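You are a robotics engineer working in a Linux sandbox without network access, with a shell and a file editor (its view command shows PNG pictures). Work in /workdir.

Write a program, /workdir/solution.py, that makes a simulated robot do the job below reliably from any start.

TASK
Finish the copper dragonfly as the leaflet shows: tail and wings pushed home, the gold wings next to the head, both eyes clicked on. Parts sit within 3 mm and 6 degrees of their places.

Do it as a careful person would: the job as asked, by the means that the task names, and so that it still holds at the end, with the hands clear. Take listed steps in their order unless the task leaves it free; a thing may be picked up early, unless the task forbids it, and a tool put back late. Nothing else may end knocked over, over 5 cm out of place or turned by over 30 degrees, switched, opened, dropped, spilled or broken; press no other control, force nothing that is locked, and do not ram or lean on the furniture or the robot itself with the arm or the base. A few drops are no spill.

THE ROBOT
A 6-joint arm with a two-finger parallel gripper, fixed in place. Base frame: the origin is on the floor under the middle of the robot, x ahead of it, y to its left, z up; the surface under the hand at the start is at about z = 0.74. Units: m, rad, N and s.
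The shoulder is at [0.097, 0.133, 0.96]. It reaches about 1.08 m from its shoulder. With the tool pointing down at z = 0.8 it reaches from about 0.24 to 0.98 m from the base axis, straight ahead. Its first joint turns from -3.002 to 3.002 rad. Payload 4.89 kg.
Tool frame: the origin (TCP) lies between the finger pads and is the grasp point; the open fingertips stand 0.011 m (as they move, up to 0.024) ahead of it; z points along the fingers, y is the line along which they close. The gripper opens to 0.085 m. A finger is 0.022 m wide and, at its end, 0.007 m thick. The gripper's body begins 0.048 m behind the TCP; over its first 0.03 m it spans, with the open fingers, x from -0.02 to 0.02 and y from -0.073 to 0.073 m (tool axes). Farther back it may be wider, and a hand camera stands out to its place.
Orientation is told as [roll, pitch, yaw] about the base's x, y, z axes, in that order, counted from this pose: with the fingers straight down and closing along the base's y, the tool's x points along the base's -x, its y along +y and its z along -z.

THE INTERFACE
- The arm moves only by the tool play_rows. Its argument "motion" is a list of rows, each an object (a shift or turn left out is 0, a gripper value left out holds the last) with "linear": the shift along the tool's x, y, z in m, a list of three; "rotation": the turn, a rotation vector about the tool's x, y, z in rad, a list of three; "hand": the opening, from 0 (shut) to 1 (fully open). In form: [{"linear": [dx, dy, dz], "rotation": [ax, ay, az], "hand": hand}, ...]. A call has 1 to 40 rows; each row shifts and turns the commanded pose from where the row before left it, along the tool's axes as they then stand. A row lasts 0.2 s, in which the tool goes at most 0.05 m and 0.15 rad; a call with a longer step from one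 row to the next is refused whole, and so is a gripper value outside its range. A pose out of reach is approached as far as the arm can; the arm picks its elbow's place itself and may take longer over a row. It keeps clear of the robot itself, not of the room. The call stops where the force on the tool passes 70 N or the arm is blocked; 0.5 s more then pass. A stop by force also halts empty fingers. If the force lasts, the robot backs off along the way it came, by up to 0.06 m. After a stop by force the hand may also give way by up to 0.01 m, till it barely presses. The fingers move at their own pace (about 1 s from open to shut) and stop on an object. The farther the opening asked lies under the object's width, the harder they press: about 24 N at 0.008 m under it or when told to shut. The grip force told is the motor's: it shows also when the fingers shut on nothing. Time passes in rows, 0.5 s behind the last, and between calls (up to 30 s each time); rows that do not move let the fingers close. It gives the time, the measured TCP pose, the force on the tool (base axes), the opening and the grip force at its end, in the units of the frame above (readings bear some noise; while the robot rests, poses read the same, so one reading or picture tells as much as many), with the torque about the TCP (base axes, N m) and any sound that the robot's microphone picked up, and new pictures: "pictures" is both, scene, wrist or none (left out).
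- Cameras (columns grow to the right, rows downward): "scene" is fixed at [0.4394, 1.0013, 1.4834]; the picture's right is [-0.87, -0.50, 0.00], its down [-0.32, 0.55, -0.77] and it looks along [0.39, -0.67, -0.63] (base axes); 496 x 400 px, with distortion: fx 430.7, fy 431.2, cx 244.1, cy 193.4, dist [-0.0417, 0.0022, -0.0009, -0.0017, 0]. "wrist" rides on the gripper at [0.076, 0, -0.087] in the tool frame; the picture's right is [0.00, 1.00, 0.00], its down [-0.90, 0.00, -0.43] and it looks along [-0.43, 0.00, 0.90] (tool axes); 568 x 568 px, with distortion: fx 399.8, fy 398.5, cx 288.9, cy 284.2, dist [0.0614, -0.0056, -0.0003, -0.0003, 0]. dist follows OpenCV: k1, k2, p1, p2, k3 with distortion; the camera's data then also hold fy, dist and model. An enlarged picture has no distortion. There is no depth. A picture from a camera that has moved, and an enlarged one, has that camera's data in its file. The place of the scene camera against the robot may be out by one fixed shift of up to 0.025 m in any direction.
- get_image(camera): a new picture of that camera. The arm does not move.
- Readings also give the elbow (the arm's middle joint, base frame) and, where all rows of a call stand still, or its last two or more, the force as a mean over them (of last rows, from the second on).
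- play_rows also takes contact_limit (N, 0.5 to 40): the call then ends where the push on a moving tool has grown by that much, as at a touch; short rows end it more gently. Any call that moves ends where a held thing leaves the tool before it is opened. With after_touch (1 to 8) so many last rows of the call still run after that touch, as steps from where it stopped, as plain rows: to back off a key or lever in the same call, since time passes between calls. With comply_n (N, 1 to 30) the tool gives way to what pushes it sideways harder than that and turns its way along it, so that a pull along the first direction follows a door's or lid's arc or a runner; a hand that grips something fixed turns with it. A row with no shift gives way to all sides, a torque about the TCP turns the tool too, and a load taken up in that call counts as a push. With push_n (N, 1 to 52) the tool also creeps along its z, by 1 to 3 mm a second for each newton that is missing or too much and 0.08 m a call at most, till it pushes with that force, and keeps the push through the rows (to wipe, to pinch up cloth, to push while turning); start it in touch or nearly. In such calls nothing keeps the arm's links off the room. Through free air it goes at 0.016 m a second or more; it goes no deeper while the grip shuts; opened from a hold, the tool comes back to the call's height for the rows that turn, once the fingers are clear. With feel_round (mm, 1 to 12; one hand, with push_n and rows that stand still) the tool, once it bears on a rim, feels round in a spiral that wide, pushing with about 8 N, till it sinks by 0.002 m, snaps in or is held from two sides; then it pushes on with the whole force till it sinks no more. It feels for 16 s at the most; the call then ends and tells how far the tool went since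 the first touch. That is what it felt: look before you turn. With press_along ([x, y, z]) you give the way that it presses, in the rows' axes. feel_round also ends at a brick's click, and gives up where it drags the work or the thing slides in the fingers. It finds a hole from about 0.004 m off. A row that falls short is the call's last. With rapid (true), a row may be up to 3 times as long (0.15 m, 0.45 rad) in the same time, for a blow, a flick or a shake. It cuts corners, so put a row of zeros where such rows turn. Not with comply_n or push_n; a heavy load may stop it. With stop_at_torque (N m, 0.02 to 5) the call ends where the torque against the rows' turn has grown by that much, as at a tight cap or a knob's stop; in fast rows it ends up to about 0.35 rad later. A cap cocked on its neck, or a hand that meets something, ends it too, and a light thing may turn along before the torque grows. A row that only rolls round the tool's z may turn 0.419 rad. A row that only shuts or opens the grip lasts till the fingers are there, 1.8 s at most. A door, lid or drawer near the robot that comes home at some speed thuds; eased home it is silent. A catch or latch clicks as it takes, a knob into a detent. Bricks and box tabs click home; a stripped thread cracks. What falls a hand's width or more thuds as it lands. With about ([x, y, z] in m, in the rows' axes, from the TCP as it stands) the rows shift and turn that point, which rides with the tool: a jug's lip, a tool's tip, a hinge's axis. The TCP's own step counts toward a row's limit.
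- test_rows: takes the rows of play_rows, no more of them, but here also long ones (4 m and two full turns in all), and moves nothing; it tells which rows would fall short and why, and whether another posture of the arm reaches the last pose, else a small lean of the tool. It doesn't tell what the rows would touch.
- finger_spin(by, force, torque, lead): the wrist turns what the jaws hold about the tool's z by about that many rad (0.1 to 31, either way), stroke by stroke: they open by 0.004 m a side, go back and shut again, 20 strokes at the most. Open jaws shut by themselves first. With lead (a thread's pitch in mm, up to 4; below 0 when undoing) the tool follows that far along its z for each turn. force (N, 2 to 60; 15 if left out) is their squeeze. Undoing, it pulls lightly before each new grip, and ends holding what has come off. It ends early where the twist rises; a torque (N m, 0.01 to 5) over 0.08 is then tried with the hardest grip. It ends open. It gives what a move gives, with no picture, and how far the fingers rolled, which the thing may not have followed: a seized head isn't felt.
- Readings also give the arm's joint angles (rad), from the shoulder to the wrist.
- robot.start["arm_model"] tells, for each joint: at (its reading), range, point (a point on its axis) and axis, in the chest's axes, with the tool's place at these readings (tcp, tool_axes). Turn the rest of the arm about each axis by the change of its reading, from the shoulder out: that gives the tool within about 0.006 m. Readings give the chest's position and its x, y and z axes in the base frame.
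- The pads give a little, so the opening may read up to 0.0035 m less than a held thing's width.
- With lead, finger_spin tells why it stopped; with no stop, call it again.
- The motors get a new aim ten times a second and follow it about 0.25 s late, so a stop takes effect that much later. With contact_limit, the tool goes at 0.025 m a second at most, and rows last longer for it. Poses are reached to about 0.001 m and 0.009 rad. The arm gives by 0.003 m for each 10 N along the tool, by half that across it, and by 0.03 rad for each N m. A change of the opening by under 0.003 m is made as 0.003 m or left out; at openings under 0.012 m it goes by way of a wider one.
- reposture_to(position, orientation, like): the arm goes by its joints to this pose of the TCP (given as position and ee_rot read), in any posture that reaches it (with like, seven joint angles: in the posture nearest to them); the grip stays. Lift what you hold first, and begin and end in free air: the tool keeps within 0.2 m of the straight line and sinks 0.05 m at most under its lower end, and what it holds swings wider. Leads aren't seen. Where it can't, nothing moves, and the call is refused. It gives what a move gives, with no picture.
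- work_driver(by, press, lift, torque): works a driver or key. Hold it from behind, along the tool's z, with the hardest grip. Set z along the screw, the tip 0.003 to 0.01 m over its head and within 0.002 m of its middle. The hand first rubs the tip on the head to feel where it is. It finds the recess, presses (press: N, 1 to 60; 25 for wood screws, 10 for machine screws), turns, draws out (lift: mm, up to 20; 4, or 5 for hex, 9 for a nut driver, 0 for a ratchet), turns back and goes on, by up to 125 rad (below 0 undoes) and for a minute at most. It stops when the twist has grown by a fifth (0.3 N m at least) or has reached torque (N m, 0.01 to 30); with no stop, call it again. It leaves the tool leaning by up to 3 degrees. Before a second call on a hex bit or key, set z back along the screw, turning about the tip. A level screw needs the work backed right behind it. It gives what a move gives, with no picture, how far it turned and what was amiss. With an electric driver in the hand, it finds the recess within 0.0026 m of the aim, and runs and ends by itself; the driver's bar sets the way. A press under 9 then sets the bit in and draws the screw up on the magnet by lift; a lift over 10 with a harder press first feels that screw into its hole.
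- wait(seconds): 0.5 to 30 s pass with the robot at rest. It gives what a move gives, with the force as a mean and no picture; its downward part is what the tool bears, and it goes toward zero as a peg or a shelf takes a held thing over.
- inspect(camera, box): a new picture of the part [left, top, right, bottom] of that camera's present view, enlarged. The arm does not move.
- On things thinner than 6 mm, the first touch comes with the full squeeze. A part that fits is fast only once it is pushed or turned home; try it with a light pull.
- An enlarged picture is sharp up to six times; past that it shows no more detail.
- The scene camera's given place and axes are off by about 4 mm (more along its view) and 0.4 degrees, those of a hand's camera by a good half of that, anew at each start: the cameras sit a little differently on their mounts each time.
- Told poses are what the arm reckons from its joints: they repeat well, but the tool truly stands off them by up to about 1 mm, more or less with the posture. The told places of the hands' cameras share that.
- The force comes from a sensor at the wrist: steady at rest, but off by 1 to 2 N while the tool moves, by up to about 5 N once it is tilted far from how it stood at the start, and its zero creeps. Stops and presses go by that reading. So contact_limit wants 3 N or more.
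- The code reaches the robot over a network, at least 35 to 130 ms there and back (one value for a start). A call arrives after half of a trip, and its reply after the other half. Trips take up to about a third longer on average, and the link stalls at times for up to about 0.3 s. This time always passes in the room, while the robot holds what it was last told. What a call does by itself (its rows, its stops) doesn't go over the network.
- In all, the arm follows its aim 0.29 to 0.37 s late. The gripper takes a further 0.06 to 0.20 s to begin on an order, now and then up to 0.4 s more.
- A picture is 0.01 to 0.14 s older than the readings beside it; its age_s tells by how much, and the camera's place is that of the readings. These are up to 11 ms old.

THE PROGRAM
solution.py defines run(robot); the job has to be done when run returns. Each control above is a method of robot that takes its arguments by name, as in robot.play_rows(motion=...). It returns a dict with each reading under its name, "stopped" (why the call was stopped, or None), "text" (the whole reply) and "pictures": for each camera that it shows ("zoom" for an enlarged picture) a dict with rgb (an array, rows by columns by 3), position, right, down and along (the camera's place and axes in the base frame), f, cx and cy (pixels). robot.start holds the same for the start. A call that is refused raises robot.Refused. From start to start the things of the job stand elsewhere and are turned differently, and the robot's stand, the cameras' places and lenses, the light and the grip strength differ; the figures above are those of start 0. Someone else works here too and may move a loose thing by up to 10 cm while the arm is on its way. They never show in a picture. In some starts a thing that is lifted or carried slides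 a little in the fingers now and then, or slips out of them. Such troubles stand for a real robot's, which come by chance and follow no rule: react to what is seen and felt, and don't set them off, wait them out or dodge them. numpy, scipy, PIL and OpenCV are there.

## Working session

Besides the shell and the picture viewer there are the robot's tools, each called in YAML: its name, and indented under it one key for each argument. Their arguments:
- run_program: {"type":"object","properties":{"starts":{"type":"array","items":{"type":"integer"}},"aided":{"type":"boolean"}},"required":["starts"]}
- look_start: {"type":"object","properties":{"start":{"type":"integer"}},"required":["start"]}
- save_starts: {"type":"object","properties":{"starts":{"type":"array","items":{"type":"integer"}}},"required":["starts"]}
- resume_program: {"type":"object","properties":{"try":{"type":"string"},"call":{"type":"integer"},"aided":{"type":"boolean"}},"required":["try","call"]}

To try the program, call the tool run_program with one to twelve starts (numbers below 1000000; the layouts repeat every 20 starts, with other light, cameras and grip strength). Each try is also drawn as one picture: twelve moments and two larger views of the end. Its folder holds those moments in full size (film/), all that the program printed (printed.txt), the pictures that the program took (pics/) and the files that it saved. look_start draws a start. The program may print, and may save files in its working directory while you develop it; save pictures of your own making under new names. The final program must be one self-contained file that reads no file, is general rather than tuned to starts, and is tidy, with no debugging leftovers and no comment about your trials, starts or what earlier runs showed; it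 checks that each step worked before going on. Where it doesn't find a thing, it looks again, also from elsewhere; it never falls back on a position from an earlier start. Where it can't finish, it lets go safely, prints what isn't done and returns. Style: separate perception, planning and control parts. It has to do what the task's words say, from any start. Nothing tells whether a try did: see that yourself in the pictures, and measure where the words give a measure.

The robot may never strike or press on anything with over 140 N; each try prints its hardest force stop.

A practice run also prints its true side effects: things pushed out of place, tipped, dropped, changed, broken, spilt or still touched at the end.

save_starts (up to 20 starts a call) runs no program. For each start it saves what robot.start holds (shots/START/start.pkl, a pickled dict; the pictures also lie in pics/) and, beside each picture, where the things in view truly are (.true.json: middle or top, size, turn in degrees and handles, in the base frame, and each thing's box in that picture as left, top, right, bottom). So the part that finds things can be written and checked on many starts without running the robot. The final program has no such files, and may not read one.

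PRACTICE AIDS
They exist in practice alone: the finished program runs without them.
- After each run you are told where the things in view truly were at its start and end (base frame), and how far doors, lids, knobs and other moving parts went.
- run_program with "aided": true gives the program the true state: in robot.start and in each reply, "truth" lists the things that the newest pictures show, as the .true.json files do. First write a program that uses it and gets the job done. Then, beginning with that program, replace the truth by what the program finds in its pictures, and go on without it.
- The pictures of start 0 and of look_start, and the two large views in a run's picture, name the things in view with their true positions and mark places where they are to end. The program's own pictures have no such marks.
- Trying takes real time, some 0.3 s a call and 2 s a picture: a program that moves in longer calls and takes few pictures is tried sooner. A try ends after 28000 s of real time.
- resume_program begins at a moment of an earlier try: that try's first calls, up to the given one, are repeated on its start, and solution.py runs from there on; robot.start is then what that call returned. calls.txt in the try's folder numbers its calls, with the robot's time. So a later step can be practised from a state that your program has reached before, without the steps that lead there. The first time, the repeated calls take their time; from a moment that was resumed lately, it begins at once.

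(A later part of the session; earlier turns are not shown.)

View /workdir/pics/a.png

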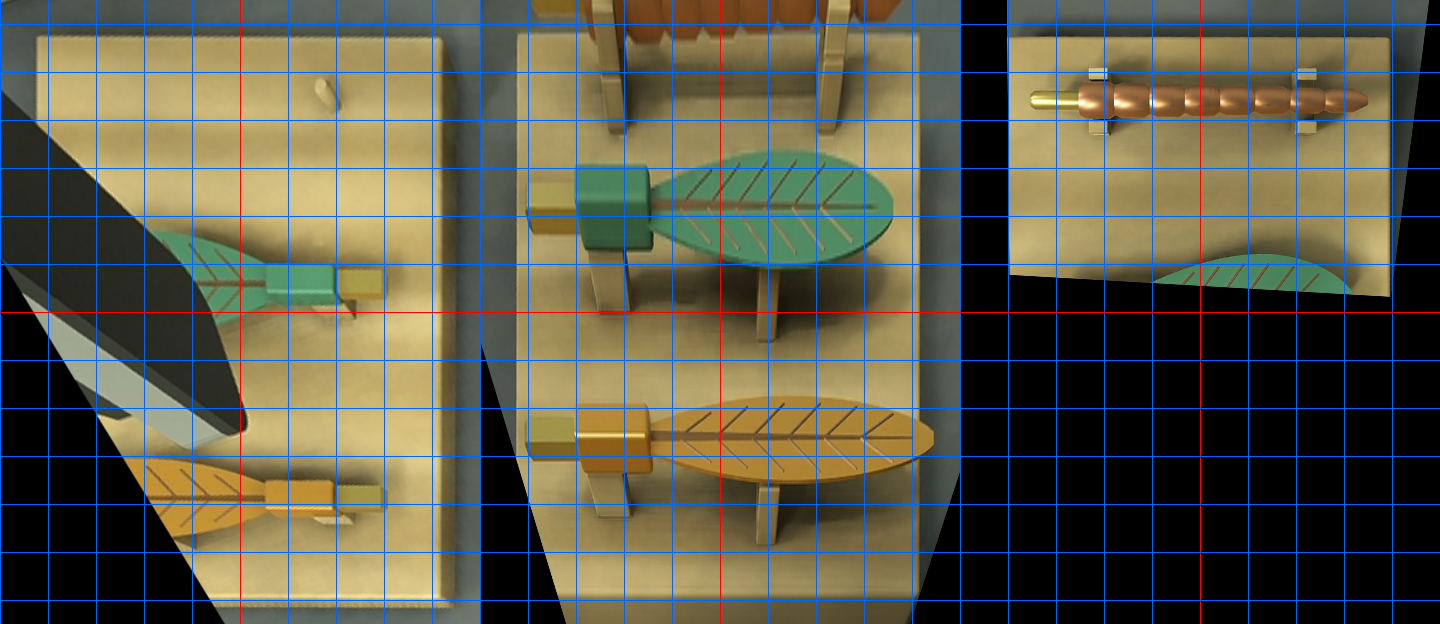

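```bash
cd /workdir && ls -la . src dev && cat src/10_geometry.py src/20_kit.py
```

```text
.:
total 76
drwxr-xr-x  8 agent agent  4096 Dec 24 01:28 .
drwxr-xr-x 22 root  root   4096 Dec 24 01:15 ..
drwxr-xr-x  2 agent agent  4096 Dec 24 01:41 dev
drwxr-xr-x  2 agent agent  4096 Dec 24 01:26 pics
drwxr-xr-x 28 agent agent  4096 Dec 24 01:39 runs
drwxr-xr-x 22 agent agent  4096 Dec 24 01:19 shots
-rw-r--r--  1 agent agent 37735 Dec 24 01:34 solution.py
drwxr-xr-x  2 agent agent  4096 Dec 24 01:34 src
drwxr-xr-x  3 agent agent  4096 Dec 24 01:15 start0

dev:
total 76
drwxr-xr-x 2 agent agent 4096 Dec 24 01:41 .
drwxr-xr-x 8 agent agent 4096 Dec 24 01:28 ..
-rw-r--r-- 1 agent agent 2966 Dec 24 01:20 base.py
-rw-r--r-- 1 agent agent  283 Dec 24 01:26 dump.py
-rw-r--r-- 1 agent agent 1106 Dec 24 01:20 e1.py
-rw-r--r-- 1 agent agent 2514 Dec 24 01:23 e2.py
-rw-r--r-- 1 agent agent  976 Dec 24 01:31 e3.py
-rw-r--r-- 1 agent agent 1865 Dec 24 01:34 e4.py
-rw-r--r-- 1 agent agent 1333 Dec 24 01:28 f_body.py
-rw-r--r-- 1 agent agent 1550 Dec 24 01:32 f_hand.py
-rw-r--r-- 1 agent agent 3852 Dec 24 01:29 f_parts.py
-rw-r--r-- 1 agent agent 5400 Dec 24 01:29 f_parts2.py
-rw-r--r-- 1 agent agent  641 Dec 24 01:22 mont.py
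-rw-r--r-- 1 agent agent 1061 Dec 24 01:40 off.py
-rw-r--r-- 1 agent agent 5141 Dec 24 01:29 shapefit.py
-rw-r--r-- 1 agent agent 1606 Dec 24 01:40 t1.py
-rw-r--r-- 1 agent agent 1027 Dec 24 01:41 t2.py

src:
total 56
drwxr-xr-x 2 agent agent  4096 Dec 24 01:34 .
drwxr-xr-x 8 agent agent  4096 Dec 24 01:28 ..
-rw-r--r-- 1 agent agent  5402 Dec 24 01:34 10_geometry.py
-rw-r--r-- 1 agent agent  8257 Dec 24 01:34 20_kit.py
-rw-r--r-- 1 agent agent 10093 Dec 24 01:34 30_fit.py
-rw-r--r-- 1 agent agent  8417 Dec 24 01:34 50_plan.py
-rw-r--r-- 1 agent agent  3701 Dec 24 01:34 70_arm.py
"""Assembles the copper dragonfly: tail, green wings, gold wings, head, eyes.

The file has five parts: geometry, the kit's shapes, perception, planning and control.
A pose is a 4x4 matrix; lengths are in metres, except that shapes are drawn in millimetres.
"""
import itertools
from dataclasses import dataclass

import cv2
import numpy as np
from scipy.spatial import ConvexHull
from scipy.spatial.transform import Rotation

# ======================================================================================
# Geometry
# ======================================================================================

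MM = 1e-3
DEG = np.pi / 180
X, Y, Z = np.eye(3)


def unit(v):
    v = np.asarray(v, float)
    return v / np.maximum(np.linalg.norm(v, axis=-1, keepdims=True), 1e-12)


def wrap(angle):
    return (angle + np.pi) % (2 * np.pi) - np.pi


def frame(position=(0, 0, 0), axes=np.eye(3)):
    pose = np.eye(4)
    pose[:3, :3], pose[:3, 3] = axes, position
    return pose


def turn(rotvec):
    return frame(axes=cv2.Rodrigues(np.asarray(rotvec, float))[0])


def twist(six):
    """The pose that a shift and a rotation vector stand for."""
    return frame(six[:3]) @ turn(six[3:6])


def inv(pose):
    return frame(-pose[:3, :3].T @ pose[:3, 3], pose[:3, :3].T)


def apply(pose, points):
    return np.asarray(points, float) @ pose[:3, :3].T + pose[:3, 3]


def rotvec_of(pose):
    return Rotation.from_matrix(pose[:3, :3]).as_rotvec()


def heading(v):
    return np.arctan2(v[1], v[0])


def swing(a, b):
    """The least turn that brings direction a onto direction b."""
    axis = np.cross(a, b)
    return turn(unit(axis) * np.arctan2(np.linalg.norm(axis), np.dot(a, b)))


class Shape:
    """A rigid thing made of convex solids, each given by its corners in millimetres."""

    def __init__(self, solids, crease=50 * DEG):
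        self.solids = [np.asarray(s, float) * MM for s in solids]
        self.corners = np.vstack(self.solids)
        self.planes, ends, sides, owner = [], [], [], []
        first = 0
        for index, corners in enumerate(self.solids):
            hull = ConvexHull(corners)
            self.planes.append(np.unique(hull.equations.round(7), axis=0))
            for face, slot in zip(*np.nonzero(hull.neighbors > np.arange(hull.nsimplex)[:, None])):
                pair = hull.equations[[face, hull.neighbors[face, slot]]]
                if pair[0, :3] @ pair[1, :3] < 1 - 1e-7:
                    ends.append(np.delete(hull.simplices[face], slot) + first)
                    sides.append(pair)
                    owner.append(index)
            first += len(corners)
        self.ends, self.sides, self.owner = np.array(ends), np.array(sides), np.array(owner)
        self.sharp = (self.sides[:, 0, :3] * self.sides[:, 1, :3]).sum(1) < np.cos(crease)

    def hides(self, eye, points, margin=-0.08 * MM):
        """Which of the points the shape, grown by the margin, screens from the eye."""
        hidden = np.zeros(len(points), bool)
        for planes in self.planes:
            near = points @ planes[:, :3].T + planes[:, 3] - margin
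            far = planes[:, :3] @ eye + planes[:, 3] - margin
            with np.errstate(divide="ignore", invalid="ignore"):
                cut = near / (near - far)
            enter = np.where(near > 0, np.where(far > 0, 2, cut), 0).max(1)
            leave = np.where((near <= 0) & (far > 0), cut, 1).min(1)
            hidden |= enter < leave
        return hidden

    def sample_edges(self, eye, step):
        """Evenly spaced places (edge, fraction along it) on the outlines and creases."""
        front = self.sides[..., :3] @ eye + self.sides[..., 3] > 0
        edges = np.flatnonzero((front[:, 0] != front[:, 1]) | (front.all(1) & self.sharp))
        a, b = self.corners[self.ends[edges].T]
        length = np.linalg.norm(np.cross(b - a, unit(a - eye)), axis=1) + 1e-9
        total = np.cumsum(length)
        along = np.arange(step / 2, total[-1], step)
        which = np.searchsorted(total, along)
        return edges[which], 1 - (total[which] - along) / length[which]

    def outline(self, eye, step):
        """Points on the edges that the eye sees, their directions and their solids."""
        edges, fraction = self.sample_edges(eye, step)
        a, b = self.corners[self.ends[edges].T]
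        points = a + (b - a) * fraction[:, None]
        seen = ~self.hides(eye, points)
        return points[seen], unit(b - a)[seen], self.owner[edges][seen]


def box(xs, ys, zs):
    """A box from three spans; a single number is a width centred on zero."""
    spans = [s if np.ndim(s) else (-s / 2, s / 2) for s in (xs, ys, zs)]
    return np.array(list(itertools.product(*spans)), float)


def round_box(xs, ys, zs, radius):
    corners = box(xs, ys, zs)
    core = corners - radius * np.sign(corners - corners.mean(0))
    rays = unit([d for d in itertools.product((-1, 0, 1), repeat=3) if any(d)])
    return (core[:, None] + radius * rays).reshape(-1, 3)


def lathe(profile, axis=2, sides=24):
    """A solid of revolution about the x (0) or z (2) axis, from (height, radius) pairs."""
    angles = np.arange(sides) * 2 * np.pi / sides
    points = [(r * np.cos(a), r * np.sin(a), h) for h, r in profile for a in angles]
    return np.roll(points, (axis + 1) % 3, axis=1)


def prism(outline, zs):
    return np.array([(x, y, z) for x, y in outline for z in zs], float)


# ======================================================================================
# The kit and the hand
# ======================================================================================

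TABLE_HEIGHT = 0.74
BODY_HEIGHT = 140 * MM
STONE_HEIGHT = 44 * MM
BOARD_HEIGHT = 18 * MM
RACK_HEIGHT = 34 * MM
BOARD_SIZE = np.array([170, 235]) * MM


def socket(x, y, z, azimuth, rise):
    """A socket's mouth on the body; its x axis points out of the hole."""
    return frame(np.array([x, y, z]) * MM) @ turn(Z * azimuth * DEG) @ turn(-Y * rise * DEG)


# The body's frame lies on the thorax's axis over the middle of the stone, x toward the head.
TAIL_SEAT = socket(-49.2, 0, 7.55, 180, 16)
REAR_SEATS = [socket(-17.4, side * 30.05, 9.6, side * 105, 18) for side in (1, -1)]
FRONT_SEATS = [socket(16.3, side * 30.33, 9.6, side * 79, 18) for side in (1, -1)]
HEAD_SEAT = frame((46 * MM, 0, -7 * MM)) @ turn(Z * 90 * DEG)
EYE_SEATS = [frame((side * 13.5 * MM, 0, 23 * MM)) for side in (1, -1)]  # in the head's frame

WING_SOCKETS = [apply(seat, box((-24, 0), 15, 10) * MM) / MM for seat in REAR_SEATS + FRONT_SEATS]
BODY = Shape(WING_SOCKETS + [
    apply(TAIL_SEAT, lathe([(-22, 7.75), (-0.5, 7.75), (0, 7.25)], 0, 36) * MM) / MM,
    np.vstack([box((42.5, 49.5), 7, (-7, 3.5)), box((43.5, 48.5), 5, (5,))]),
    round_box((23, 53), 10, (-13, -7), 0.7),
    lathe([(-28, 9), (-18, 11.4), (5, 12.5), (22, 11.5), (30, 7)], 0)])
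BODY_BULK = Shape(WING_SOCKETS + [
    apply(TAIL_SEAT, box((-22, 0), 15.5, 15.5) * MM) / MM,
    box((42.5, 49.5), 7, (-7, 5)), box((23, 53), 10, (-13, -7)),
    lathe([(-28, 10), (5, 13.5), (22, 12.5), (30, 7.5)], 0, 8),
    box((-30, 20), 110, (-96, -25)), box(24, 24, (-25, 0)), box(120, 150, (-140, -96))])


def wing_shape(length, half_widths):
    """A wing: origin at the shoulder, the tab along -x, the blade along +x."""
    stations = 25 + (length - 25) * np.array([0, .1, .2, .3, .4, .5, .6, .7, .8, .88, .95, 1])
    blade = [(x, side * w) for x, w in zip(stations, half_widths) for side in (1, -1)]
    return Shape([np.vstack([box((-18.5, 0), 9, 4), box((-20,), 7, 2)]),
                  round_box((0, 26), 12, 9, 1), prism(blade, (-0.4, 0.4))])


def tail_shape():
    """The tail: origin at the shoulder, the pin along -x, the beads along +x."""
    solids = [lathe([(-20.4, 2.8), (-18.5, 4), (0, 4)], 0)]
    for bead in range(8):
        x, r = 14.5 * bead, 7.8 - 0.41 * bead
        end = [(x + 12, r), (x + 14.5, 0.79 * r)] if bead < 7 else [(x + 10, r), (119.6, 1.7)]
        solids.append(lathe([(x, 0.84 * r), (x + 3, r)] + end, 0))
    return Shape(solids)


def head_shape():
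    """The head: origin under the collar, the eye pins side by side along x."""
    angles = np.arange(32) * np.pi / 16
    ring = np.c_[np.cos(angles), np.sin(angles)]
    ring = np.sign(ring) * np.abs(ring) ** 0.79
    layers = [(17.8, 8.5, 12.5), (24.1, 11.5, 16), (24.1, 11.5, 21), (22, 10.5, 23)]
    pin = lathe([(22, 2.6), (27.9, 2.6), (29, 1.9)], sides=16)
    return Shape([lathe([(0, 11), (15, 11)], sides=32),
                  np.vstack([prism(ring * (a, b), (z,)) for a, b, z in layers]),
                  pin + 13.5 * X, pin - 13.5 * X], crease=42 * DEG)


def fingertip(gap):
    """How far the fingertips stand ahead of the TCP at this opening."""
    return np.sqrt((57 * MM) ** 2 - (gap / 2 - 6 * MM) ** 2) - 32.8 * MM


def finger_shape(gap):
    half, tip = gap / 2 / MM, fingertip(gap) / MM
    finger = [box(22, (half, half + 7), (tip - 38, tip)),
              box(16, (half + 6, half + 14), (tip - 40, tip - 6)),
              np.vstack([box(30, (half, half + 20), (tip - 37,)),
                         box(40, (half, half + 36), (tip - 48,)), box(40, (5, 76), (-70,))])]
    return Shape([solid * (1, side, 1) for solid in finger for side in (1, -1)])


def hand_spheres(gap):
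    """Rows of x, y, z and radius that cover the hand, with room to spare behind the fingers."""
    half, tip = gap / 2 / MM, fingertip(gap) / MM
    side = [(x, half + 3.5, tip - 3.5 - z, 3.5) for x in (-7.5, -2.5, 2.5, 7.5) for z in range(0, 36, 5)]
    side += [(0, half + 7, tip - z, 9) for z in (17, 26, 35)]
    side += [(x, y, z, 17) for x in (-8, 8)
             for y, z in np.linspace((half + 19, tip - 50), (57 + half / 8, -70), 4)]
    side += [(0, 22, -68, 26), (0, 22, -92, 30)]
    middle = [(82, 0, -101, 28), (52, 0, -113, 16)] + [(0, 0, z, 46) for z in range(-120, -290, -24)]
    return np.vstack([side, np.array(side) * (1, -1, 1, 1), middle]) * MM


@dataclass(eq=False)
class Grasp:
    tool: np.ndarray  # the tool's pose in the part's frame
    width: float
    cost: float


def grasps(point, width, overlap, spins, leans, cost=0.0):
    """Grasps from above on a point of a part, leaning about the line along which the jaws close.

    The lowest corner of the pads reaches `overlap` past the point. Millimetres and degrees.
    """
    found = []
    for spin, lean in itertools.product(spins, np.array(leans) * DEG):
        past = 4 + (overlap - 4 - 7 * abs(np.sin(lean))) * np.cos(lean)
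        aside = (overlap - 4 - 7 * abs(np.sin(lean))) * -np.sin(lean)
        tool = (frame(np.array(point) * MM) @ turn(Z * spin * DEG) @ turn(Y * (np.pi + lean))
                @ frame((aside * MM, 0, past * MM - fingertip(width * MM))))
        found.append(Grasp(tool, width * MM, cost + 3 * lean ** 2))
    return found


@dataclass(eq=False)
class Kind:
    name: str
    colour: str
    shape: Shape
    bulk: Shape        # a plain outer form, for keeping clear of it
    symmetries: list   # turns that leave it looking and fitting the same
    rests: list        # the ways it can lie on a level surface at z = 0, the handiest first
    grasps: list
    axis: np.ndarray   # the way it comes off its seat
    depth: float       # how far it travels from first meeting its seat until it is home

    @property
    def middle(self):
        return (self.shape.corners.min(0) + self.shape.corners.max(0)) / 2

    @property
    def size(self):
        return np.linalg.norm(np.ptp(self.shape.corners, axis=0))


def spins_about(axis, count):
    return [turn(axis * 2 * np.pi * k / count) for k in range(count)]


def resting(shape, rotvec):
    pose = turn(np.array(rotvec) * DEG)
    return frame(-Z * apply(pose, shape.corners)[:, 2].min()) @ pose


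def wing_kind(name, colour, length, half_widths):
    shape, half = wing_shape(length, half_widths), max(half_widths)
    blade = [(x, side * w) for x, w in ((26, 7), (55, half), (length - 15, half), (length, 8)) for side in (1, -1)]
    return Kind(name, colour, shape, Shape([box((-20, 0), 9, 4), box((0, 26), 12, 9), prism(blade, (-2, 2))]),
                spins_about(X, 2), [resting(shape, (0, 2, 0))],
                grasps((14, 0, 0), 12, 10, (0, 180), (0, 10, -10, 20, -20)), X, 20 * MM)


def tail_kind():
    shape = tail_shape()
    return Kind("tail", "copper", shape, Shape([box((-20, 0), 8, 8), box((0, 120), 15, 15)]),
                spins_about(X, 24), [resting(shape, (0, 1.6, 0))],
                grasps((27, 0, 0), 14.6, 10, (0, 180), (0, 12, -12, 24, -24, 36, -36)), X, 20 * MM)


def head_kind():
    shape = head_shape()
    return Kind("head", "copper", shape, Shape([box(22, 22, (0, 13)), box(48, 23, (13, 23)), box(32, 5, (23, 29))]),
                spins_about(Z, 2), [resting(shape, (tilt, 0, 0)) for tilt in (0, 87, 145)],
                grasps((0, 0, 18.5), 23, 11, (0,), (0, 12, -12, 24, -24, 36, -36))
                + grasps((0, 0, 18.5), 48.2, 10, (90,), (0, 15, -15, 30, -30, 43, -43, 55, -55), cost=0.8),
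                Z, 12 * MM)


def eye_kind():
    shape = Shape([lathe([(0, 8.5), (9.3, 8.5), (13.4, 7.05), (15.9, 3.6), (16.5, 0.5)], sides=32)])
    return Kind("eye", "blue", shape, Shape([lathe([(0, 9), (16.5, 9)], sides=8)]),
                spins_about(Z, 24), [resting(shape, (tilt, 0, 0)) for tilt in (0, 90)],
                grasps((0, 0, 6), 17, 4, (0,), (0, 12, -12, 24, -24)), Z, 6 * MM)


GREEN_WING = wing_kind("green wing", "green", 115, (6.6, 10.9, 14.5, 17.4, 19.5, 20.8, 21, 20, 17.4, 13.8, 9.2, 3))
GOLD_WING = wing_kind("gold wing", "gold", 130, (4.9, 8.7, 11.7, 13.9, 15.1, 15.5, 15.1, 14, 11.9, 9.4, 6.4, 2.3))
TAIL, HEAD, EYE = tail_kind(), head_kind(), eye_kind()
```

```bash
cd /workdir && cat src/30_fit.py src/50_plan.py
```

```text
# ======================================================================================
# Perception
# ======================================================================================

def camera_pose(picture):
    axes = np.c_[picture["right"], picture["down"], picture["along"]]
    return frame(picture["position"], Rotation.from_matrix(axes).as_matrix())


class View:
    """A wrist picture as a pinhole camera gives it, and the fingers that stand in it."""

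    def __init__(self, picture, tool, gap, mount_error):
        self.f, self.centre = picture["f"], np.array([picture["cx"], picture["cy"]])
        self.rgb = np.ascontiguousarray(picture["rgb"], np.uint8)
        self.size = np.array(self.rgb.shape[1::-1])
        self.border = 6
        if picture.get("dist") is not None:
            ideal = np.array([[self.f, 0, self.centre[0]], [0, self.f, self.centre[1]], [0, 0, 1]])
            lens = ideal.copy()
            lens[1, 1] = picture["fy"]
            maps = cv2.initUndistortRectifyMap(lens, np.array(picture["dist"], float), None, ideal,
                                               tuple(map(int, self.size)), cv2.CV_32FC1)
            self.rgb = cv2.remap(self.rgb, *maps, cv2.INTER_LINEAR, borderMode=cv2.BORDER_REPLICATE)
            self.border = 16
        self.smooth = cv2.GaussianBlur(self.rgb.astype(np.float32), (0, 0), 0.9)
        self.camera, self.tool = camera_pose(picture) @ mount_error, tool
        self.fingers = finger_shape(gap)

    def pinhole(self, points):
        return points[..., :2] / np.maximum(points[..., 2:], 1e-3) * self.f + self.centre

    def project(self, points):
        return self.pinhole(apply(inv(self.camera), points))

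    def rays(self, pixels):
        flat = (np.asarray(pixels, float) - self.centre) / self.f
        return np.concatenate([flat, np.ones_like(flat[..., :1])], -1) @ self.camera[:3, :3].T

    def on_level(self, pixels, height):
        """Where the pixels' rays meet a level plane."""
        rays = self.rays(pixels)
        return self.camera[:3, 3] + rays * (height - self.camera[2, 3]) / np.minimum(rays[..., 2:], -1e-3)

    def shows(self, points):
        """Which points lie in the picture and are not behind the fingers."""
        pixels, to_tool = self.project(points), inv(self.tool)
        inside = ((pixels > self.border) & (pixels < self.size - 1 - self.border)).all(1)
        return inside & ~self.fingers.hides((to_tool @ self.camera)[:3, 3], apply(to_tool, points), 0.7 * MM)

    def pixel_size(self, point):
        return max(apply(inv(self.camera), point)[2], 0.03) / self.f

    def outline(self, shape, pose, screens=(), spacing=5):
        """The shape's visible edge points (in its own frame), their pixels and their normals."""
        eye = self.camera[:3, 3]
        step = spacing * self.pixel_size(pose[:3, 3])
        points, tangents, _ = shape.outline(apply(inv(pose), eye), step)
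        placed = apply(pose, points)
        seen = self.shows(placed)
        for other, other_pose in screens:
            seen &= ~other.hides(apply(inv(other_pose), eye), apply(inv(other_pose), placed), 0.4 * MM)
        pixels = self.project(placed[seen])
        along = unit(self.project(apply(pose, (points + 0.1 * MM * tangents)[seen])) - pixels)
        return points[seen], pixels, along[:, ::-1] * (-1, 1)

    def edges_near(self, pixels, normals, reach, keep=4):
        """Offsets along the normals of the strongest sharp edges; soft shading does not count."""
        steps = np.arange(-reach - 5, reach + 6)
        across = pixels[:, None] + steps[:, None] * normals[:, None]
        profile = 0
        for slide in range(-2, 3):
            at = (across + slide * normals[:, None, ::-1] * (-1, 1)).astype(np.float32)
            profile = profile + cv2.remap(self.smooth, at, None, cv2.INTER_LINEAR, borderMode=cv2.BORDER_REPLICATE) / 5
        slope = (profile[:, 2:] - profile[:, :-2]) / 2
        here, around = slope[:, 3:-3], (slope[:, :-6] + slope[:, 6:]) / 2
        steep = np.linalg.norm(here, axis=2)
        sharp = np.minimum(((here - around) * here).sum(2) / (steep + 1e-6), steep)[:, 1:-1]
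        before, peak, after = steep[:, :-2], steep[:, 1:-1], steep[:, 2:]
        is_edge = ((peak >= before) & (peak > after) & (sharp > 1.2) & (sharp > 0.4 * peak)
                   & (sharp > 0.15 * sharp.max(1, keepdims=True)))
        offsets = steps[5:-5] + 0.5 * (before - after) / np.minimum(before - 2 * peak + after, -1e-6)
        best = np.argsort(-sharp * is_edge, axis=1)[:, :keep]
        return np.take_along_axis(np.where(is_edge, offsets, 1e3), best, 1)


@dataclass
class Fit:
    pose: np.ndarray
    score: float  # the share of the visible outline that lies on edges in the pictures


def align(shape, views, place, unknowns, reach, screens=()):
    """Moves a shape's outline onto the edges in the views.

    place(x) gives the shape's pose as each view sees it; x is scaled to its prior's spread.
    Returns x and the share of the outline that met an edge.
    """
    x, score = np.zeros(unknowns), 0.0
    first = np.clip(reach / views[0].pixel_size(place(x)[0][:3, 3]), 4, 60)
    for span in np.r_[np.geomspace(first, 4, 6), 4].round().astype(int):
        poses = place(x)
        nudged = [place(x + 0.01 * nudge) for nudge in np.eye(unknowns)]
        slopes, offsets = [], []
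        for k, view in enumerate(views):
            points, pixels, normals = view.outline(shape, poses[k], screens)
            if len(points):
                offsets.append(view.edges_near(pixels, normals, span))
                slopes.append(np.stack([((view.project(apply(n[k], points)) - pixels) * normals).sum(1)
                                        for n in nudged], 1) / 0.01)
        if sum(map(len, offsets)) < 12:
            return x, 0.0
        slopes, offsets, step = np.vstack(slopes), np.vstack(offsets), np.zeros(unknowns)
        for limit in np.maximum(span * 0.85 ** np.arange(8), 1.5):
            misses = offsets - (slopes @ step)[:, None]
            miss = misses[np.arange(len(misses)), np.abs(misses).argmin(1)]
            weighted = slopes.T * np.clip(1 - (miss / limit) ** 2, 0, 1) ** 2 / limit ** 2
            step = np.linalg.solve(weighted @ slopes + np.eye(unknowns), weighted @ (miss + slopes @ step) - x)
        x, score = x + step, float(np.mean(np.abs(miss) < 1.3))
    return x, score


def refine(shape, pose, views, spread, reach, axes=np.eye(3), pivot=None, screens=()):
    """The pose near the given one that fits the views.

    spread: how far it may be off along and about the axes, in millimetres and degrees.
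    """
    if pivot is None:
        pivot = apply(pose, shape.corners.mean(0))
    about, scale = frame(pivot, axes), np.array(spread) * np.repeat([MM, DEG], 3)
    local = inv(about) @ pose

    def place(x):
        return [about @ twist(x * scale) @ local] * len(views)

    x, score = align(shape, views, place, 6, reach, screens)
    return Fit(place(x)[0], score)


def calibrate(pose, views):
    """The body's pose and the error in the camera's mounting, from views from several sides."""
    body_spread = np.r_[[5 * MM] * 3, 0.1 * DEG, 0.1 * DEG, 3 * DEG]
    mount_spread = np.repeat([2 * MM, 0.25 * DEG], 3)
    arm_spread = np.full(3, 0.15 * MM)

    def unpack(x):
        return pose @ twist(x[:6] * body_spread), twist(x[6:12] * mount_spread), x[12:].reshape(-1, 3) * arm_spread

    def place(x):
        body, error, shifts = unpack(x)
        return [v.camera @ inv(frame(shift) @ v.camera @ error) @ body for v, shift in zip(views, shifts)]

    x, score = align(BODY, views, place, 12 + 3 * len(views), 8 * MM)
    body, error, _ = unpack(x)
    return Fit(body, score), error


class EdgeMap:
    """A shrunken view's edges, sorted by direction and widened, for matching whole outlines."""

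    SHRINK, BINS = 3, 12

    def __init__(self, view):
        self.view = view
        small = cv2.resize(view.smooth, None, fx=1 / self.SHRINK, fy=1 / self.SHRINK, interpolation=cv2.INTER_AREA)
        small = np.log(small + 20)
        du, dv = (cv2.Sobel(small, cv2.CV_32F, *order) / 8 for order in ((1, 0), (0, 1)))
        uu, vv, uv = (du * du).sum(2), (dv * dv).sum(2), (du * dv).sum(2)
        strength, angle = (uu + vv) / (uu + vv + 0.05 ** 2), np.arctan2(2 * uv, uu - vv) / 2
        self.layers = []
        for k in range(self.BINS):
            layer = (strength * np.cos(angle - k * np.pi / self.BINS) ** 12).astype(np.float32)
            self.layers.append(cv2.GaussianBlur(cv2.dilate(layer, np.ones((3, 3))), (0, 0), 1))

    def match(self, shape, pose, reach):
        """How well the outline fits when slid by up to `reach`, and that slide in pixels."""
        _, pixels, normals = self.view.outline(shape, pose, spacing=10)
        if len(pixels) < 8:
            return 0.0, np.zeros(2)
        span = int(min(reach / self.view.pixel_size(pose[:3, 3]) / self.SHRINK, 90)) + 1
        layers = np.pad(self.layers, ((0, 0), (span, span + 1), (span, span + 1)))
        bins = np.round(np.arctan2(normals[:, 1], normals[:, 0]) / np.pi * self.BINS).astype(int) % self.BINS
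        cells = ((pixels + 0.5) / self.SHRINK).astype(int)
        votes = sum(layers[k, v:v + 2 * span + 1, u:u + 2 * span + 1] for k, (u, v) in zip(bins, cells))
        row, column = np.unravel_index(votes.argmax(), votes.shape)
        return votes.max() / len(pixels), (np.array([column, row]) - span) * self.SHRINK


def propose(shape, view, attitudes, spot, reach, count=4):
    """The likeliest poses near a spot, from attitudes (a height and a turn each) slid on the level."""
    edges, found = EdgeMap(view), []
    middle = (shape.corners.min(0) + shape.corners.max(0)) / 2
    pixel = view.project(spot)
    for attitude in attitudes:
        centre = apply(attitude, middle)
        score, slide = edges.match(shape, frame(view.on_level(pixel, centre[2]) - centre) @ attitude, reach)
        found.append(Fit(frame(view.on_level(pixel + slide, centre[2]) - centre) @ attitude, score))
    return sorted(found, key=lambda fit: -fit.score)[:count]


# ======================================================================================
# Planning
# ======================================================================================

class Trouble(Exception):
    """A step could not be planned or did not work."""


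class Kinematics:
    """The six-joint arm in its elbow-up posture, with the lengths that the robot reports."""

    def __init__(self, start):
        model = start["arm_model"]
        point, axis = np.array(model["point"]), np.array(model["axis"])
        self.shoulder = point[0] + start["chest position"]
        self.upper = np.linalg.norm(np.cross(point[3] - point[1], axis[1]))
        self.fore = np.linalg.norm(np.cross(point[4] - point[3], axis[1]))
        self.aside = (point[5] - point[0]) @ axis[1]
        self.wrist = abs((point[6] - point[5]) @ axis[5])
        self.hand = (model["tcp"] - point[5]) @ axis[6]
        limits = np.delete(model["range"], 2, axis=0)
        self.low = np.maximum(limits[:, 0] + 0.12, [-9, -9, 0.2, -9, 0.5, -9])
        self.high = np.minimum(limits[:, 1] - 0.12, [9, 9, 9, 9, np.pi - 0.5, 9])

    def joints(self, tool):
        """The joint angles for a pose of the tool, or None if it is out of reach."""
        z = tool[:3, 2]
        centre = tool[:3, 3] - self.hand * z - self.shoulder
        radius = np.hypot(*centre[:2])
        if radius < 2 * self.aside:
            return None
        pan = heading(centre) - np.arcsin(self.aside / radius)
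        out, left = np.array([np.cos(pan), np.sin(pan), 0]), np.array([-np.sin(pan), np.cos(pan), 0])
        pitch = np.arctan2(-z[2], z @ out)
        link = out * np.sin(pitch) + Z * np.cos(pitch)
        ahead, up = (centre - self.wrist * link) @ out, (centre - self.wrist * link)[2]
        cosine = (ahead ** 2 + up ** 2 - self.upper ** 2 - self.fore ** 2) / (2 * self.upper * self.fore)
        if abs(cosine) > 1:
            return None
        elbow = np.arccos(cosine)
        lift = np.arctan2(ahead, up) - np.arctan2(self.fore * np.sin(elbow), self.upper + self.fore * cosine)
        q = np.array([pan, lift, elbow, lift + elbow + np.pi / 2 - pitch, np.arccos(z @ left),
                      np.arctan2(tool[:3, 1] @ link, -tool[:3, 0] @ link)])
        return q if (q > self.low).all() and (q < self.high).all() else None

    def posture(self, q):
        """The tool's pose at these joint angles, and spheres that cover the forearm and wrist."""
        out, left = np.array([np.cos(q[0]), np.sin(q[0]), 0]), np.array([-np.sin(q[0]), np.cos(q[0]), 0])
        pitch = q[1] + q[2] - q[3] + np.pi / 2
        upper, fore, link, square = (out * np.sin(a) + Z * np.cos(a)
                                     for a in (q[1], q[1] + q[2], pitch, pitch + np.pi / 2))
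        elbow = self.shoulder + self.upper * upper
        wrist = elbow + self.fore * fore
        corner = wrist + self.aside * left
        z = square * np.sin(q[4]) + left * np.cos(q[4])
        y = left * np.sin(q[4]) - square * np.cos(q[4])
        tool = frame(corner + self.wrist * link + self.hand * z, np.array([-link, y, z]).T) @ turn(Z * q[5])
        centres = np.vstack([np.linspace(elbow, wrist, 10), np.linspace(wrist - 0.03 * left, corner, 5),
                             np.linspace(corner - 0.03 * link, corner + self.wrist * link, 4)])
        return tool, np.c_[centres, np.full(len(centres), 0.058)]


def straight(start, goal, stride=0.04, sweep=0.13):
    """Poses along the straight way from start to goal, the start left out."""
    shift, rotvec = goal[:3, 3] - start[:3, 3], rotvec_of(inv(start) @ goal)
    count = int(max(np.linalg.norm(shift) / stride, np.linalg.norm(rotvec) / sweep)) + 1
    return [frame(shift * t) @ start @ turn(rotvec * t) for t in np.arange(1, count + 1) / count]


class Space:
    """What the arm has to keep clear of, and the ways that lead through it."""

    def __init__(self, kinematics, table, obstacles):
        self.kinematics, self.table = kinematics, table
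        solids = [np.array([[0, 0, 1, -table]])]
        solids += [planes @ inv(pose) for shape, pose in obstacles for planes in shape.planes]
        self.planes = np.vstack(solids)
        self.firsts = np.cumsum([0] + [len(planes) for planes in solids[:-1]])

    def room(self, spheres):
        """The least gap between any of the spheres and any obstacle."""
        heights = self.planes[:, :3] @ spheres[:, :3].T + self.planes[:, 3:]
        return (np.maximum.reduceat(heights, self.firsts).min(0) - spheres[:, 3]).min()

    def clearance(self, tool, load):
        """The gap around the arm and the spheres it carries; -1 if the pose is out of reach."""
        q = self.kinematics.joints(tool)
        if q is None:
            return -1.0
        carried = np.c_[apply(tool, load[:, :3]), load[:, 3]]
        return self.room(np.vstack([carried, self.kinematics.posture(q)[1]]))

    def raised(self, tool, height):
        """The pose lifted to a height, drawn in toward the shoulder as far as the reach asks."""
        inward = unit((self.kinematics.shoulder - tool[:3, 3]) * (1, 1, 0))
        for draw in np.arange(0, 0.2, 0.01):
            pose = frame(inward * draw + Z * max(height - tool[2, 3], 0)) @ tool
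            if self.kinematics.joints(pose) is not None:
                return pose
        return None

    def sweep(self, start, goal):
        """Poses from start to goal with every joint turning evenly, so that none meets its end."""
        a, b = self.kinematics.joints(start), self.kinematics.joints(goal)
        count = int(max(np.linalg.norm(goal[:3, 3] - start[:3, 3]) / 0.03,
                        np.abs(b - a).max() / 0.11, abs(b[0] - a[0] - b[5] + a[5]) / 0.11)) + 1
        return [self.kinematics.posture(q)[0] for q in np.linspace(a, b, count + 1)[1:]]

    def route(self, start, goal, load):
        """The lowest way from start to goal that keeps well clear of everything."""
        ends = [(pose[:3, 3], self.clearance(pose, load)) for pose in (start, goal)]
        best, best_slack = None, -np.inf
        for height in self.table + np.array([0, 0.14, 0.2, 0.24, 0.28, 0.33, 0.4]):
            top = [self.raised(pose, height) for pose in (start, goal)]
            if top[0] is None or top[1] is None:
                continue
            path = straight(start, top[0], 0.025) + self.sweep(*top) + straight(top[1], goal, 0.025)
            slack = min(self.clearance(pose, load)
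                        - min([0.02] + [gap + 0.1 * np.linalg.norm(pose[:3, 3] - at) for at, gap in ends])
                        for pose in path)
            if slack > best_slack:
                best, best_slack = path, slack
            if slack > -3 * MM:
                return path
        if best is None or min(self.clearance(pose, load) for pose in best) < min(0, ends[0][1]) - MM:
            raise Trouble("there is no clear way for the arm")
        return best


def viewpoint(mount, target, azimuth, elevation, distance):
    """The tool's pose from which the camera sees the target just above the fingers."""
    def ray(dip):
        return np.array([np.cos(azimuth) * np.cos(dip), np.sin(azimuth) * np.cos(dip), -np.sin(dip)])

    along, right = ray(elevation - 0.2), np.array([-np.sin(azimuth), np.cos(azimuth), 0])
    return frame(target - distance * ray(elevation), np.c_[right, np.cross(along, right), along]) @ inv(mount)


def choose_viewpoint(space, mount, target, azimuth, elevation, distance, marks=(), screens=()):
    """The free viewpoint nearest to the wished one from which nothing screens the marks."""
    load, options = hand_spheres(0.085), []
    for spin, dip, back in itertools.product(np.arange(-6, 6) * 30 * DEG, (0, -0.2, -0.4, -0.6, 0.2), (0, 0.05, 0.12)):
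        options.append((abs(spin) + 3 * abs(dip) + 8 * back, spin, dip, back))
    best, best_cost = None, np.inf
    for cost, spin, dip, back in sorted(options):
        if cost > best_cost:
            break
        tool = viewpoint(mount, target, azimuth + spin, elevation + dip, distance + back)
        if space.clearance(tool, load) > 0.015:
            eye = (tool @ mount)[:3, 3]
            cost += 12 * sum(shape.hides(apply(inv(pose), eye), apply(inv(pose), marks)).mean() for shape, pose in screens)
            if cost < best_cost:
                best, best_cost = tool, cost
    if best is None:
        raise Trouble("there is no free place to look from")
    return best
```

```bash
cd /workdir && cat src/70_arm.py dev/off.py dev/e4.py dev/mont.py
```

```text
# ======================================================================================
# Control
# ======================================================================================

class Arm:
    """The robot's calls, in terms of poses in the base frame."""

    FULL_GAP = 0.085
    TOOL_DOWN = np.diag([-1.0, 1.0, -1.0])

    def __init__(self, robot):
        self.robot = robot
        self.read(robot.start)
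        self.aim = self.tool
        self.lens = robot.start["pictures"]["wrist"]
        self.told_mount = inv(self.tool) @ camera_pose(self.lens)
        self.mount_error = np.eye(4)

    @property
    def mount(self):
        return self.told_mount @ self.mount_error

    def read(self, reply):
        axes = Rotation.from_euler("xyz", reply["ee_rot"]).as_matrix() @ self.TOOL_DOWN
        self.tool = frame(reply["position"], axes)
        self.force, self.gap = np.array(reply["wrist_force"]), reply["finger_gap"]
        return reply

    def follow(self, path, **options):
        """Takes the tool through the poses; tells why the robot stopped early, if it did."""
        poses = [self.aim]
        for pose in path:
            if not np.allclose(pose, poses[-1], atol=1e-6):
                poses += straight(poses[-1], pose, 0.048, 0.145)
        steps = [inv(a) @ b for a, b in zip(poses, poses[1:])]
        rows = [{"linear": step[:3, 3].tolist(), "rotation": rotvec_of(step).tolist()} for step in steps]
        for first in range(0, len(rows), 40):
            reply = self.read(self.robot.play_rows(motion=rows[first:first + 40], **options))
            self.aim = poses[min(first + 40, len(rows))]
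            lag = inv(self.aim) @ self.tool
            if reply["stopped"] or np.linalg.norm(lag[:3, 3]) > 0.012 or np.linalg.norm(rotvec_of(lag)) > 0.06:
                self.aim = self.tool
                return reply["stopped"] or "the arm fell short"
        return None

    def travel(self, path):
        stopped = self.follow(path)
        if stopped:
            raise Trouble(f"a move was cut short ({stopped})")

    def slide(self, goal, stride=0.015, **options):
        return self.follow(straight(self.aim, goal, stride), **options)

    def settle(self, goal, point=(0, 0, 0.02), tolerance=0.45 * MM):
        """In free air, nudges the tool until the given point of it is where the goal has it."""
        for _ in range(4):
            miss = apply(goal, point) - apply(self.tool, point)
            if np.linalg.norm(miss) < tolerance:
                break
            self.follow([frame(0.7 * miss) @ self.aim])

    def grip(self, gap):
        self.read(self.robot.play_rows(motion=[{"hand": float(np.clip(gap / self.FULL_GAP, 0, 1))}]))

    def view(self, picture):
        return View(picture, self.tool, self.gap, self.mount_error)

    def look(self):
        return self.view(self.robot.get_image(camera="wrist")["pictures"]["wrist"])

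    def look_at(self, points, margin):
        """An enlarged view of the points and a margin around them."""
        seen = apply(inv(self.tool @ self.mount), np.atleast_2d(points))
        depth = np.maximum(seen[:, 2:], 0.03)
        pixels = seen[:, :2] / depth * self.lens["f"] + (self.lens["cx"], self.lens["cy"])
        width = min(self.lens["rgb"].shape[:2])
        pad = margin / depth * self.lens["f"]
        low, high = np.clip([(pixels - pad).min(0), (pixels + pad).max(0)], 0, width)
        side = int(np.clip((high - low).max(), width / 6, width))
        left, top = map(int, np.clip((low + high - side) / 2, 0, width - side))
        reply = self.robot.inspect(camera="wrist", box=[left, top, left + side, top + side])
        return self.view(reply["pictures"]["zoom"])
import glob,pickle,sys,time
for _f in sorted(glob.glob('/workdir/src/*.py')): exec(compile(open(_f).read(),_f,'exec'))
np.set_printoptions(precision=2,suppress=True,linewidth=200)
def load(i):
    f=[g for g in glob.glob(f'/workdir/runs/00[789]_start{i}/data.pkl')][0]
    return pickle.load(open(f,'rb'))
def start(i): return pickle.load(open(f'/workdir/shots/{i}/start.pkl','rb'))
def mont(ims,nc,out='/workdir/pics/a.png',s=1):
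    ims=list(ims)
    while len(ims)%nc: ims.append(0*ims[0])
    im=np.vstack([np.hstack(ims[i:i+nc]) for i in range(0,len(ims),nc)])
    cv2.imwrite(out,cv2.resize(im,None,fx=s,fy=s,interpolation=cv2.INTER_AREA)[:,:,::-1])
def overlay(view,items,text=''):
    im=view.rgb.copy()
    for shape,pose in items:
        _,px,n=view.outline(shape,pose)
        if len(px):
            ok=np.abs(view.edges_near(px,n,4)).min(1)<1.3
            for q,o in zip(px,ok): cv2.circle(im,tuple(np.round(q*16).astype(int)),22,(0,255,255) if o else (255,0,0),-1,cv2.LINE_AA,4)
    cv2.putText(im,text,(5,25),0,0.8,(255,0,255),2)
    return im

import pickle
def run(robot):
    arm=Arm(robot); kin=Kinematics(robot.start)
    print(kin.joints(arm.tool),robot.start['joint angles'], np.abs(kin.posture(kin.joints(arm.tool))[0]-arm.tool).max())
    T={}; log=[]
    def note(r):
        for t in r.get('truth',[]): T[(t['name'],tuple(np.round(t['centre'],2)))]=t
        return r
    note(robot.start)
    class W:
        def __getattr__(s,k): return lambda **kw: note(getattr(robot,k)(**kw))
    arm.robot=W()
    tag=[None]; ov=arm.view
    def view(p): log.append((tag[0],p,arm.tool,arm.gap)); return ov(p)
    arm.view=view
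    sp=Space(kin,0.74,[(Shape([box(3000,3000,(0,100))]),frame(Z*0.74))]); load=hand_spheres(0.085)
    for az in (-0.25,0.2,0.65):
        tg=np.array([0.78*np.cos(az),0.78*np.sin(az),0.74])
        g=viewpoint(arm.mount,tg,az,1.33,0.58)
        arm.travel(sp.route(arm.aim,g,load)); tag[0]='survey'; arm.look()
    ob=[]
    for t in T.values():
        P=frame(t['centre'])@turn(Z*t['yaw']*DEG)
        if 'body' in t['name']: B=frame([*t['centre'][:2],0.88])@turn(Z*(t['yaw']-90)*DEG); ob.append((BODY_BULK,B))
        else: ob.append((Shape([box(*np.array(t['size'])*1000)]),P))
    sp=Space(kin,0.74,ob)
    az=heading(B[:3,3])
    for d,el in [(0,1.35),(1.5,1.1),(0,0.65),(-1.5,1.1)]:
        g=choose_viewpoint(sp,arm.mount,B[:3,3],az+d,el,0.2)
        arm.travel(sp.route(arm.aim,g,load)); tag[0]='body'; arm.look_at(B[:3,3],0.085 if el>1.3 else 0.065)
    for t in sorted(T.values(),key=lambda t:t['centre'][1]):
        if any(k in t['name'] for k in('board','leaflet','body')): continue
        c=np.array(t['centre'])
        g=choose_viewpoint(sp,arm.mount,c,heading(c),1.3,0.25,c+box(30,30,1)*MM,[(BODY_BULK,B)])
        arm.travel(sp.route(arm.aim,g,load)); tag[0]=t; arm.look_at(c,t['size'][0]/2+0.025)
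    pickle.dump((list(T.values()),log),open('data.pkl','wb'))
import sys,cv2,numpy as np
out=sys.argv[1]; nc=int(sys.argv[2]); fs=sys.argv[3:]
sz=568
if fs[0].isdigit(): sz=int(fs[0]); fs=fs[1:]
ims=[]
for f in fs:
    im=cv2.imread(f); s=sz/max(im.shape[:2]); im=cv2.resize(im,None,fx=s,fy=s,interpolation=cv2.INTER_AREA if s<1 else cv2.INTER_CUBIC)
    c=np.zeros((sz,sz,3),np.uint8); c[:im.shape[0],:im.shape[1]]=im[:sz,:sz]
    cv2.putText(c,'/'.join(f.split('/')[-3:]).replace('pics/','').replace('.png','')[-34:],(3,12),0,0.4,(0,0,255),1); ims.append(c)
while len(ims)%nc: ims.append(np.zeros((sz,sz,3),np.uint8))
cv2.imwrite(out,np.vstack([np.hstack(ims[i:i+nc]) for i in range(0,len(ims),nc)]))
```

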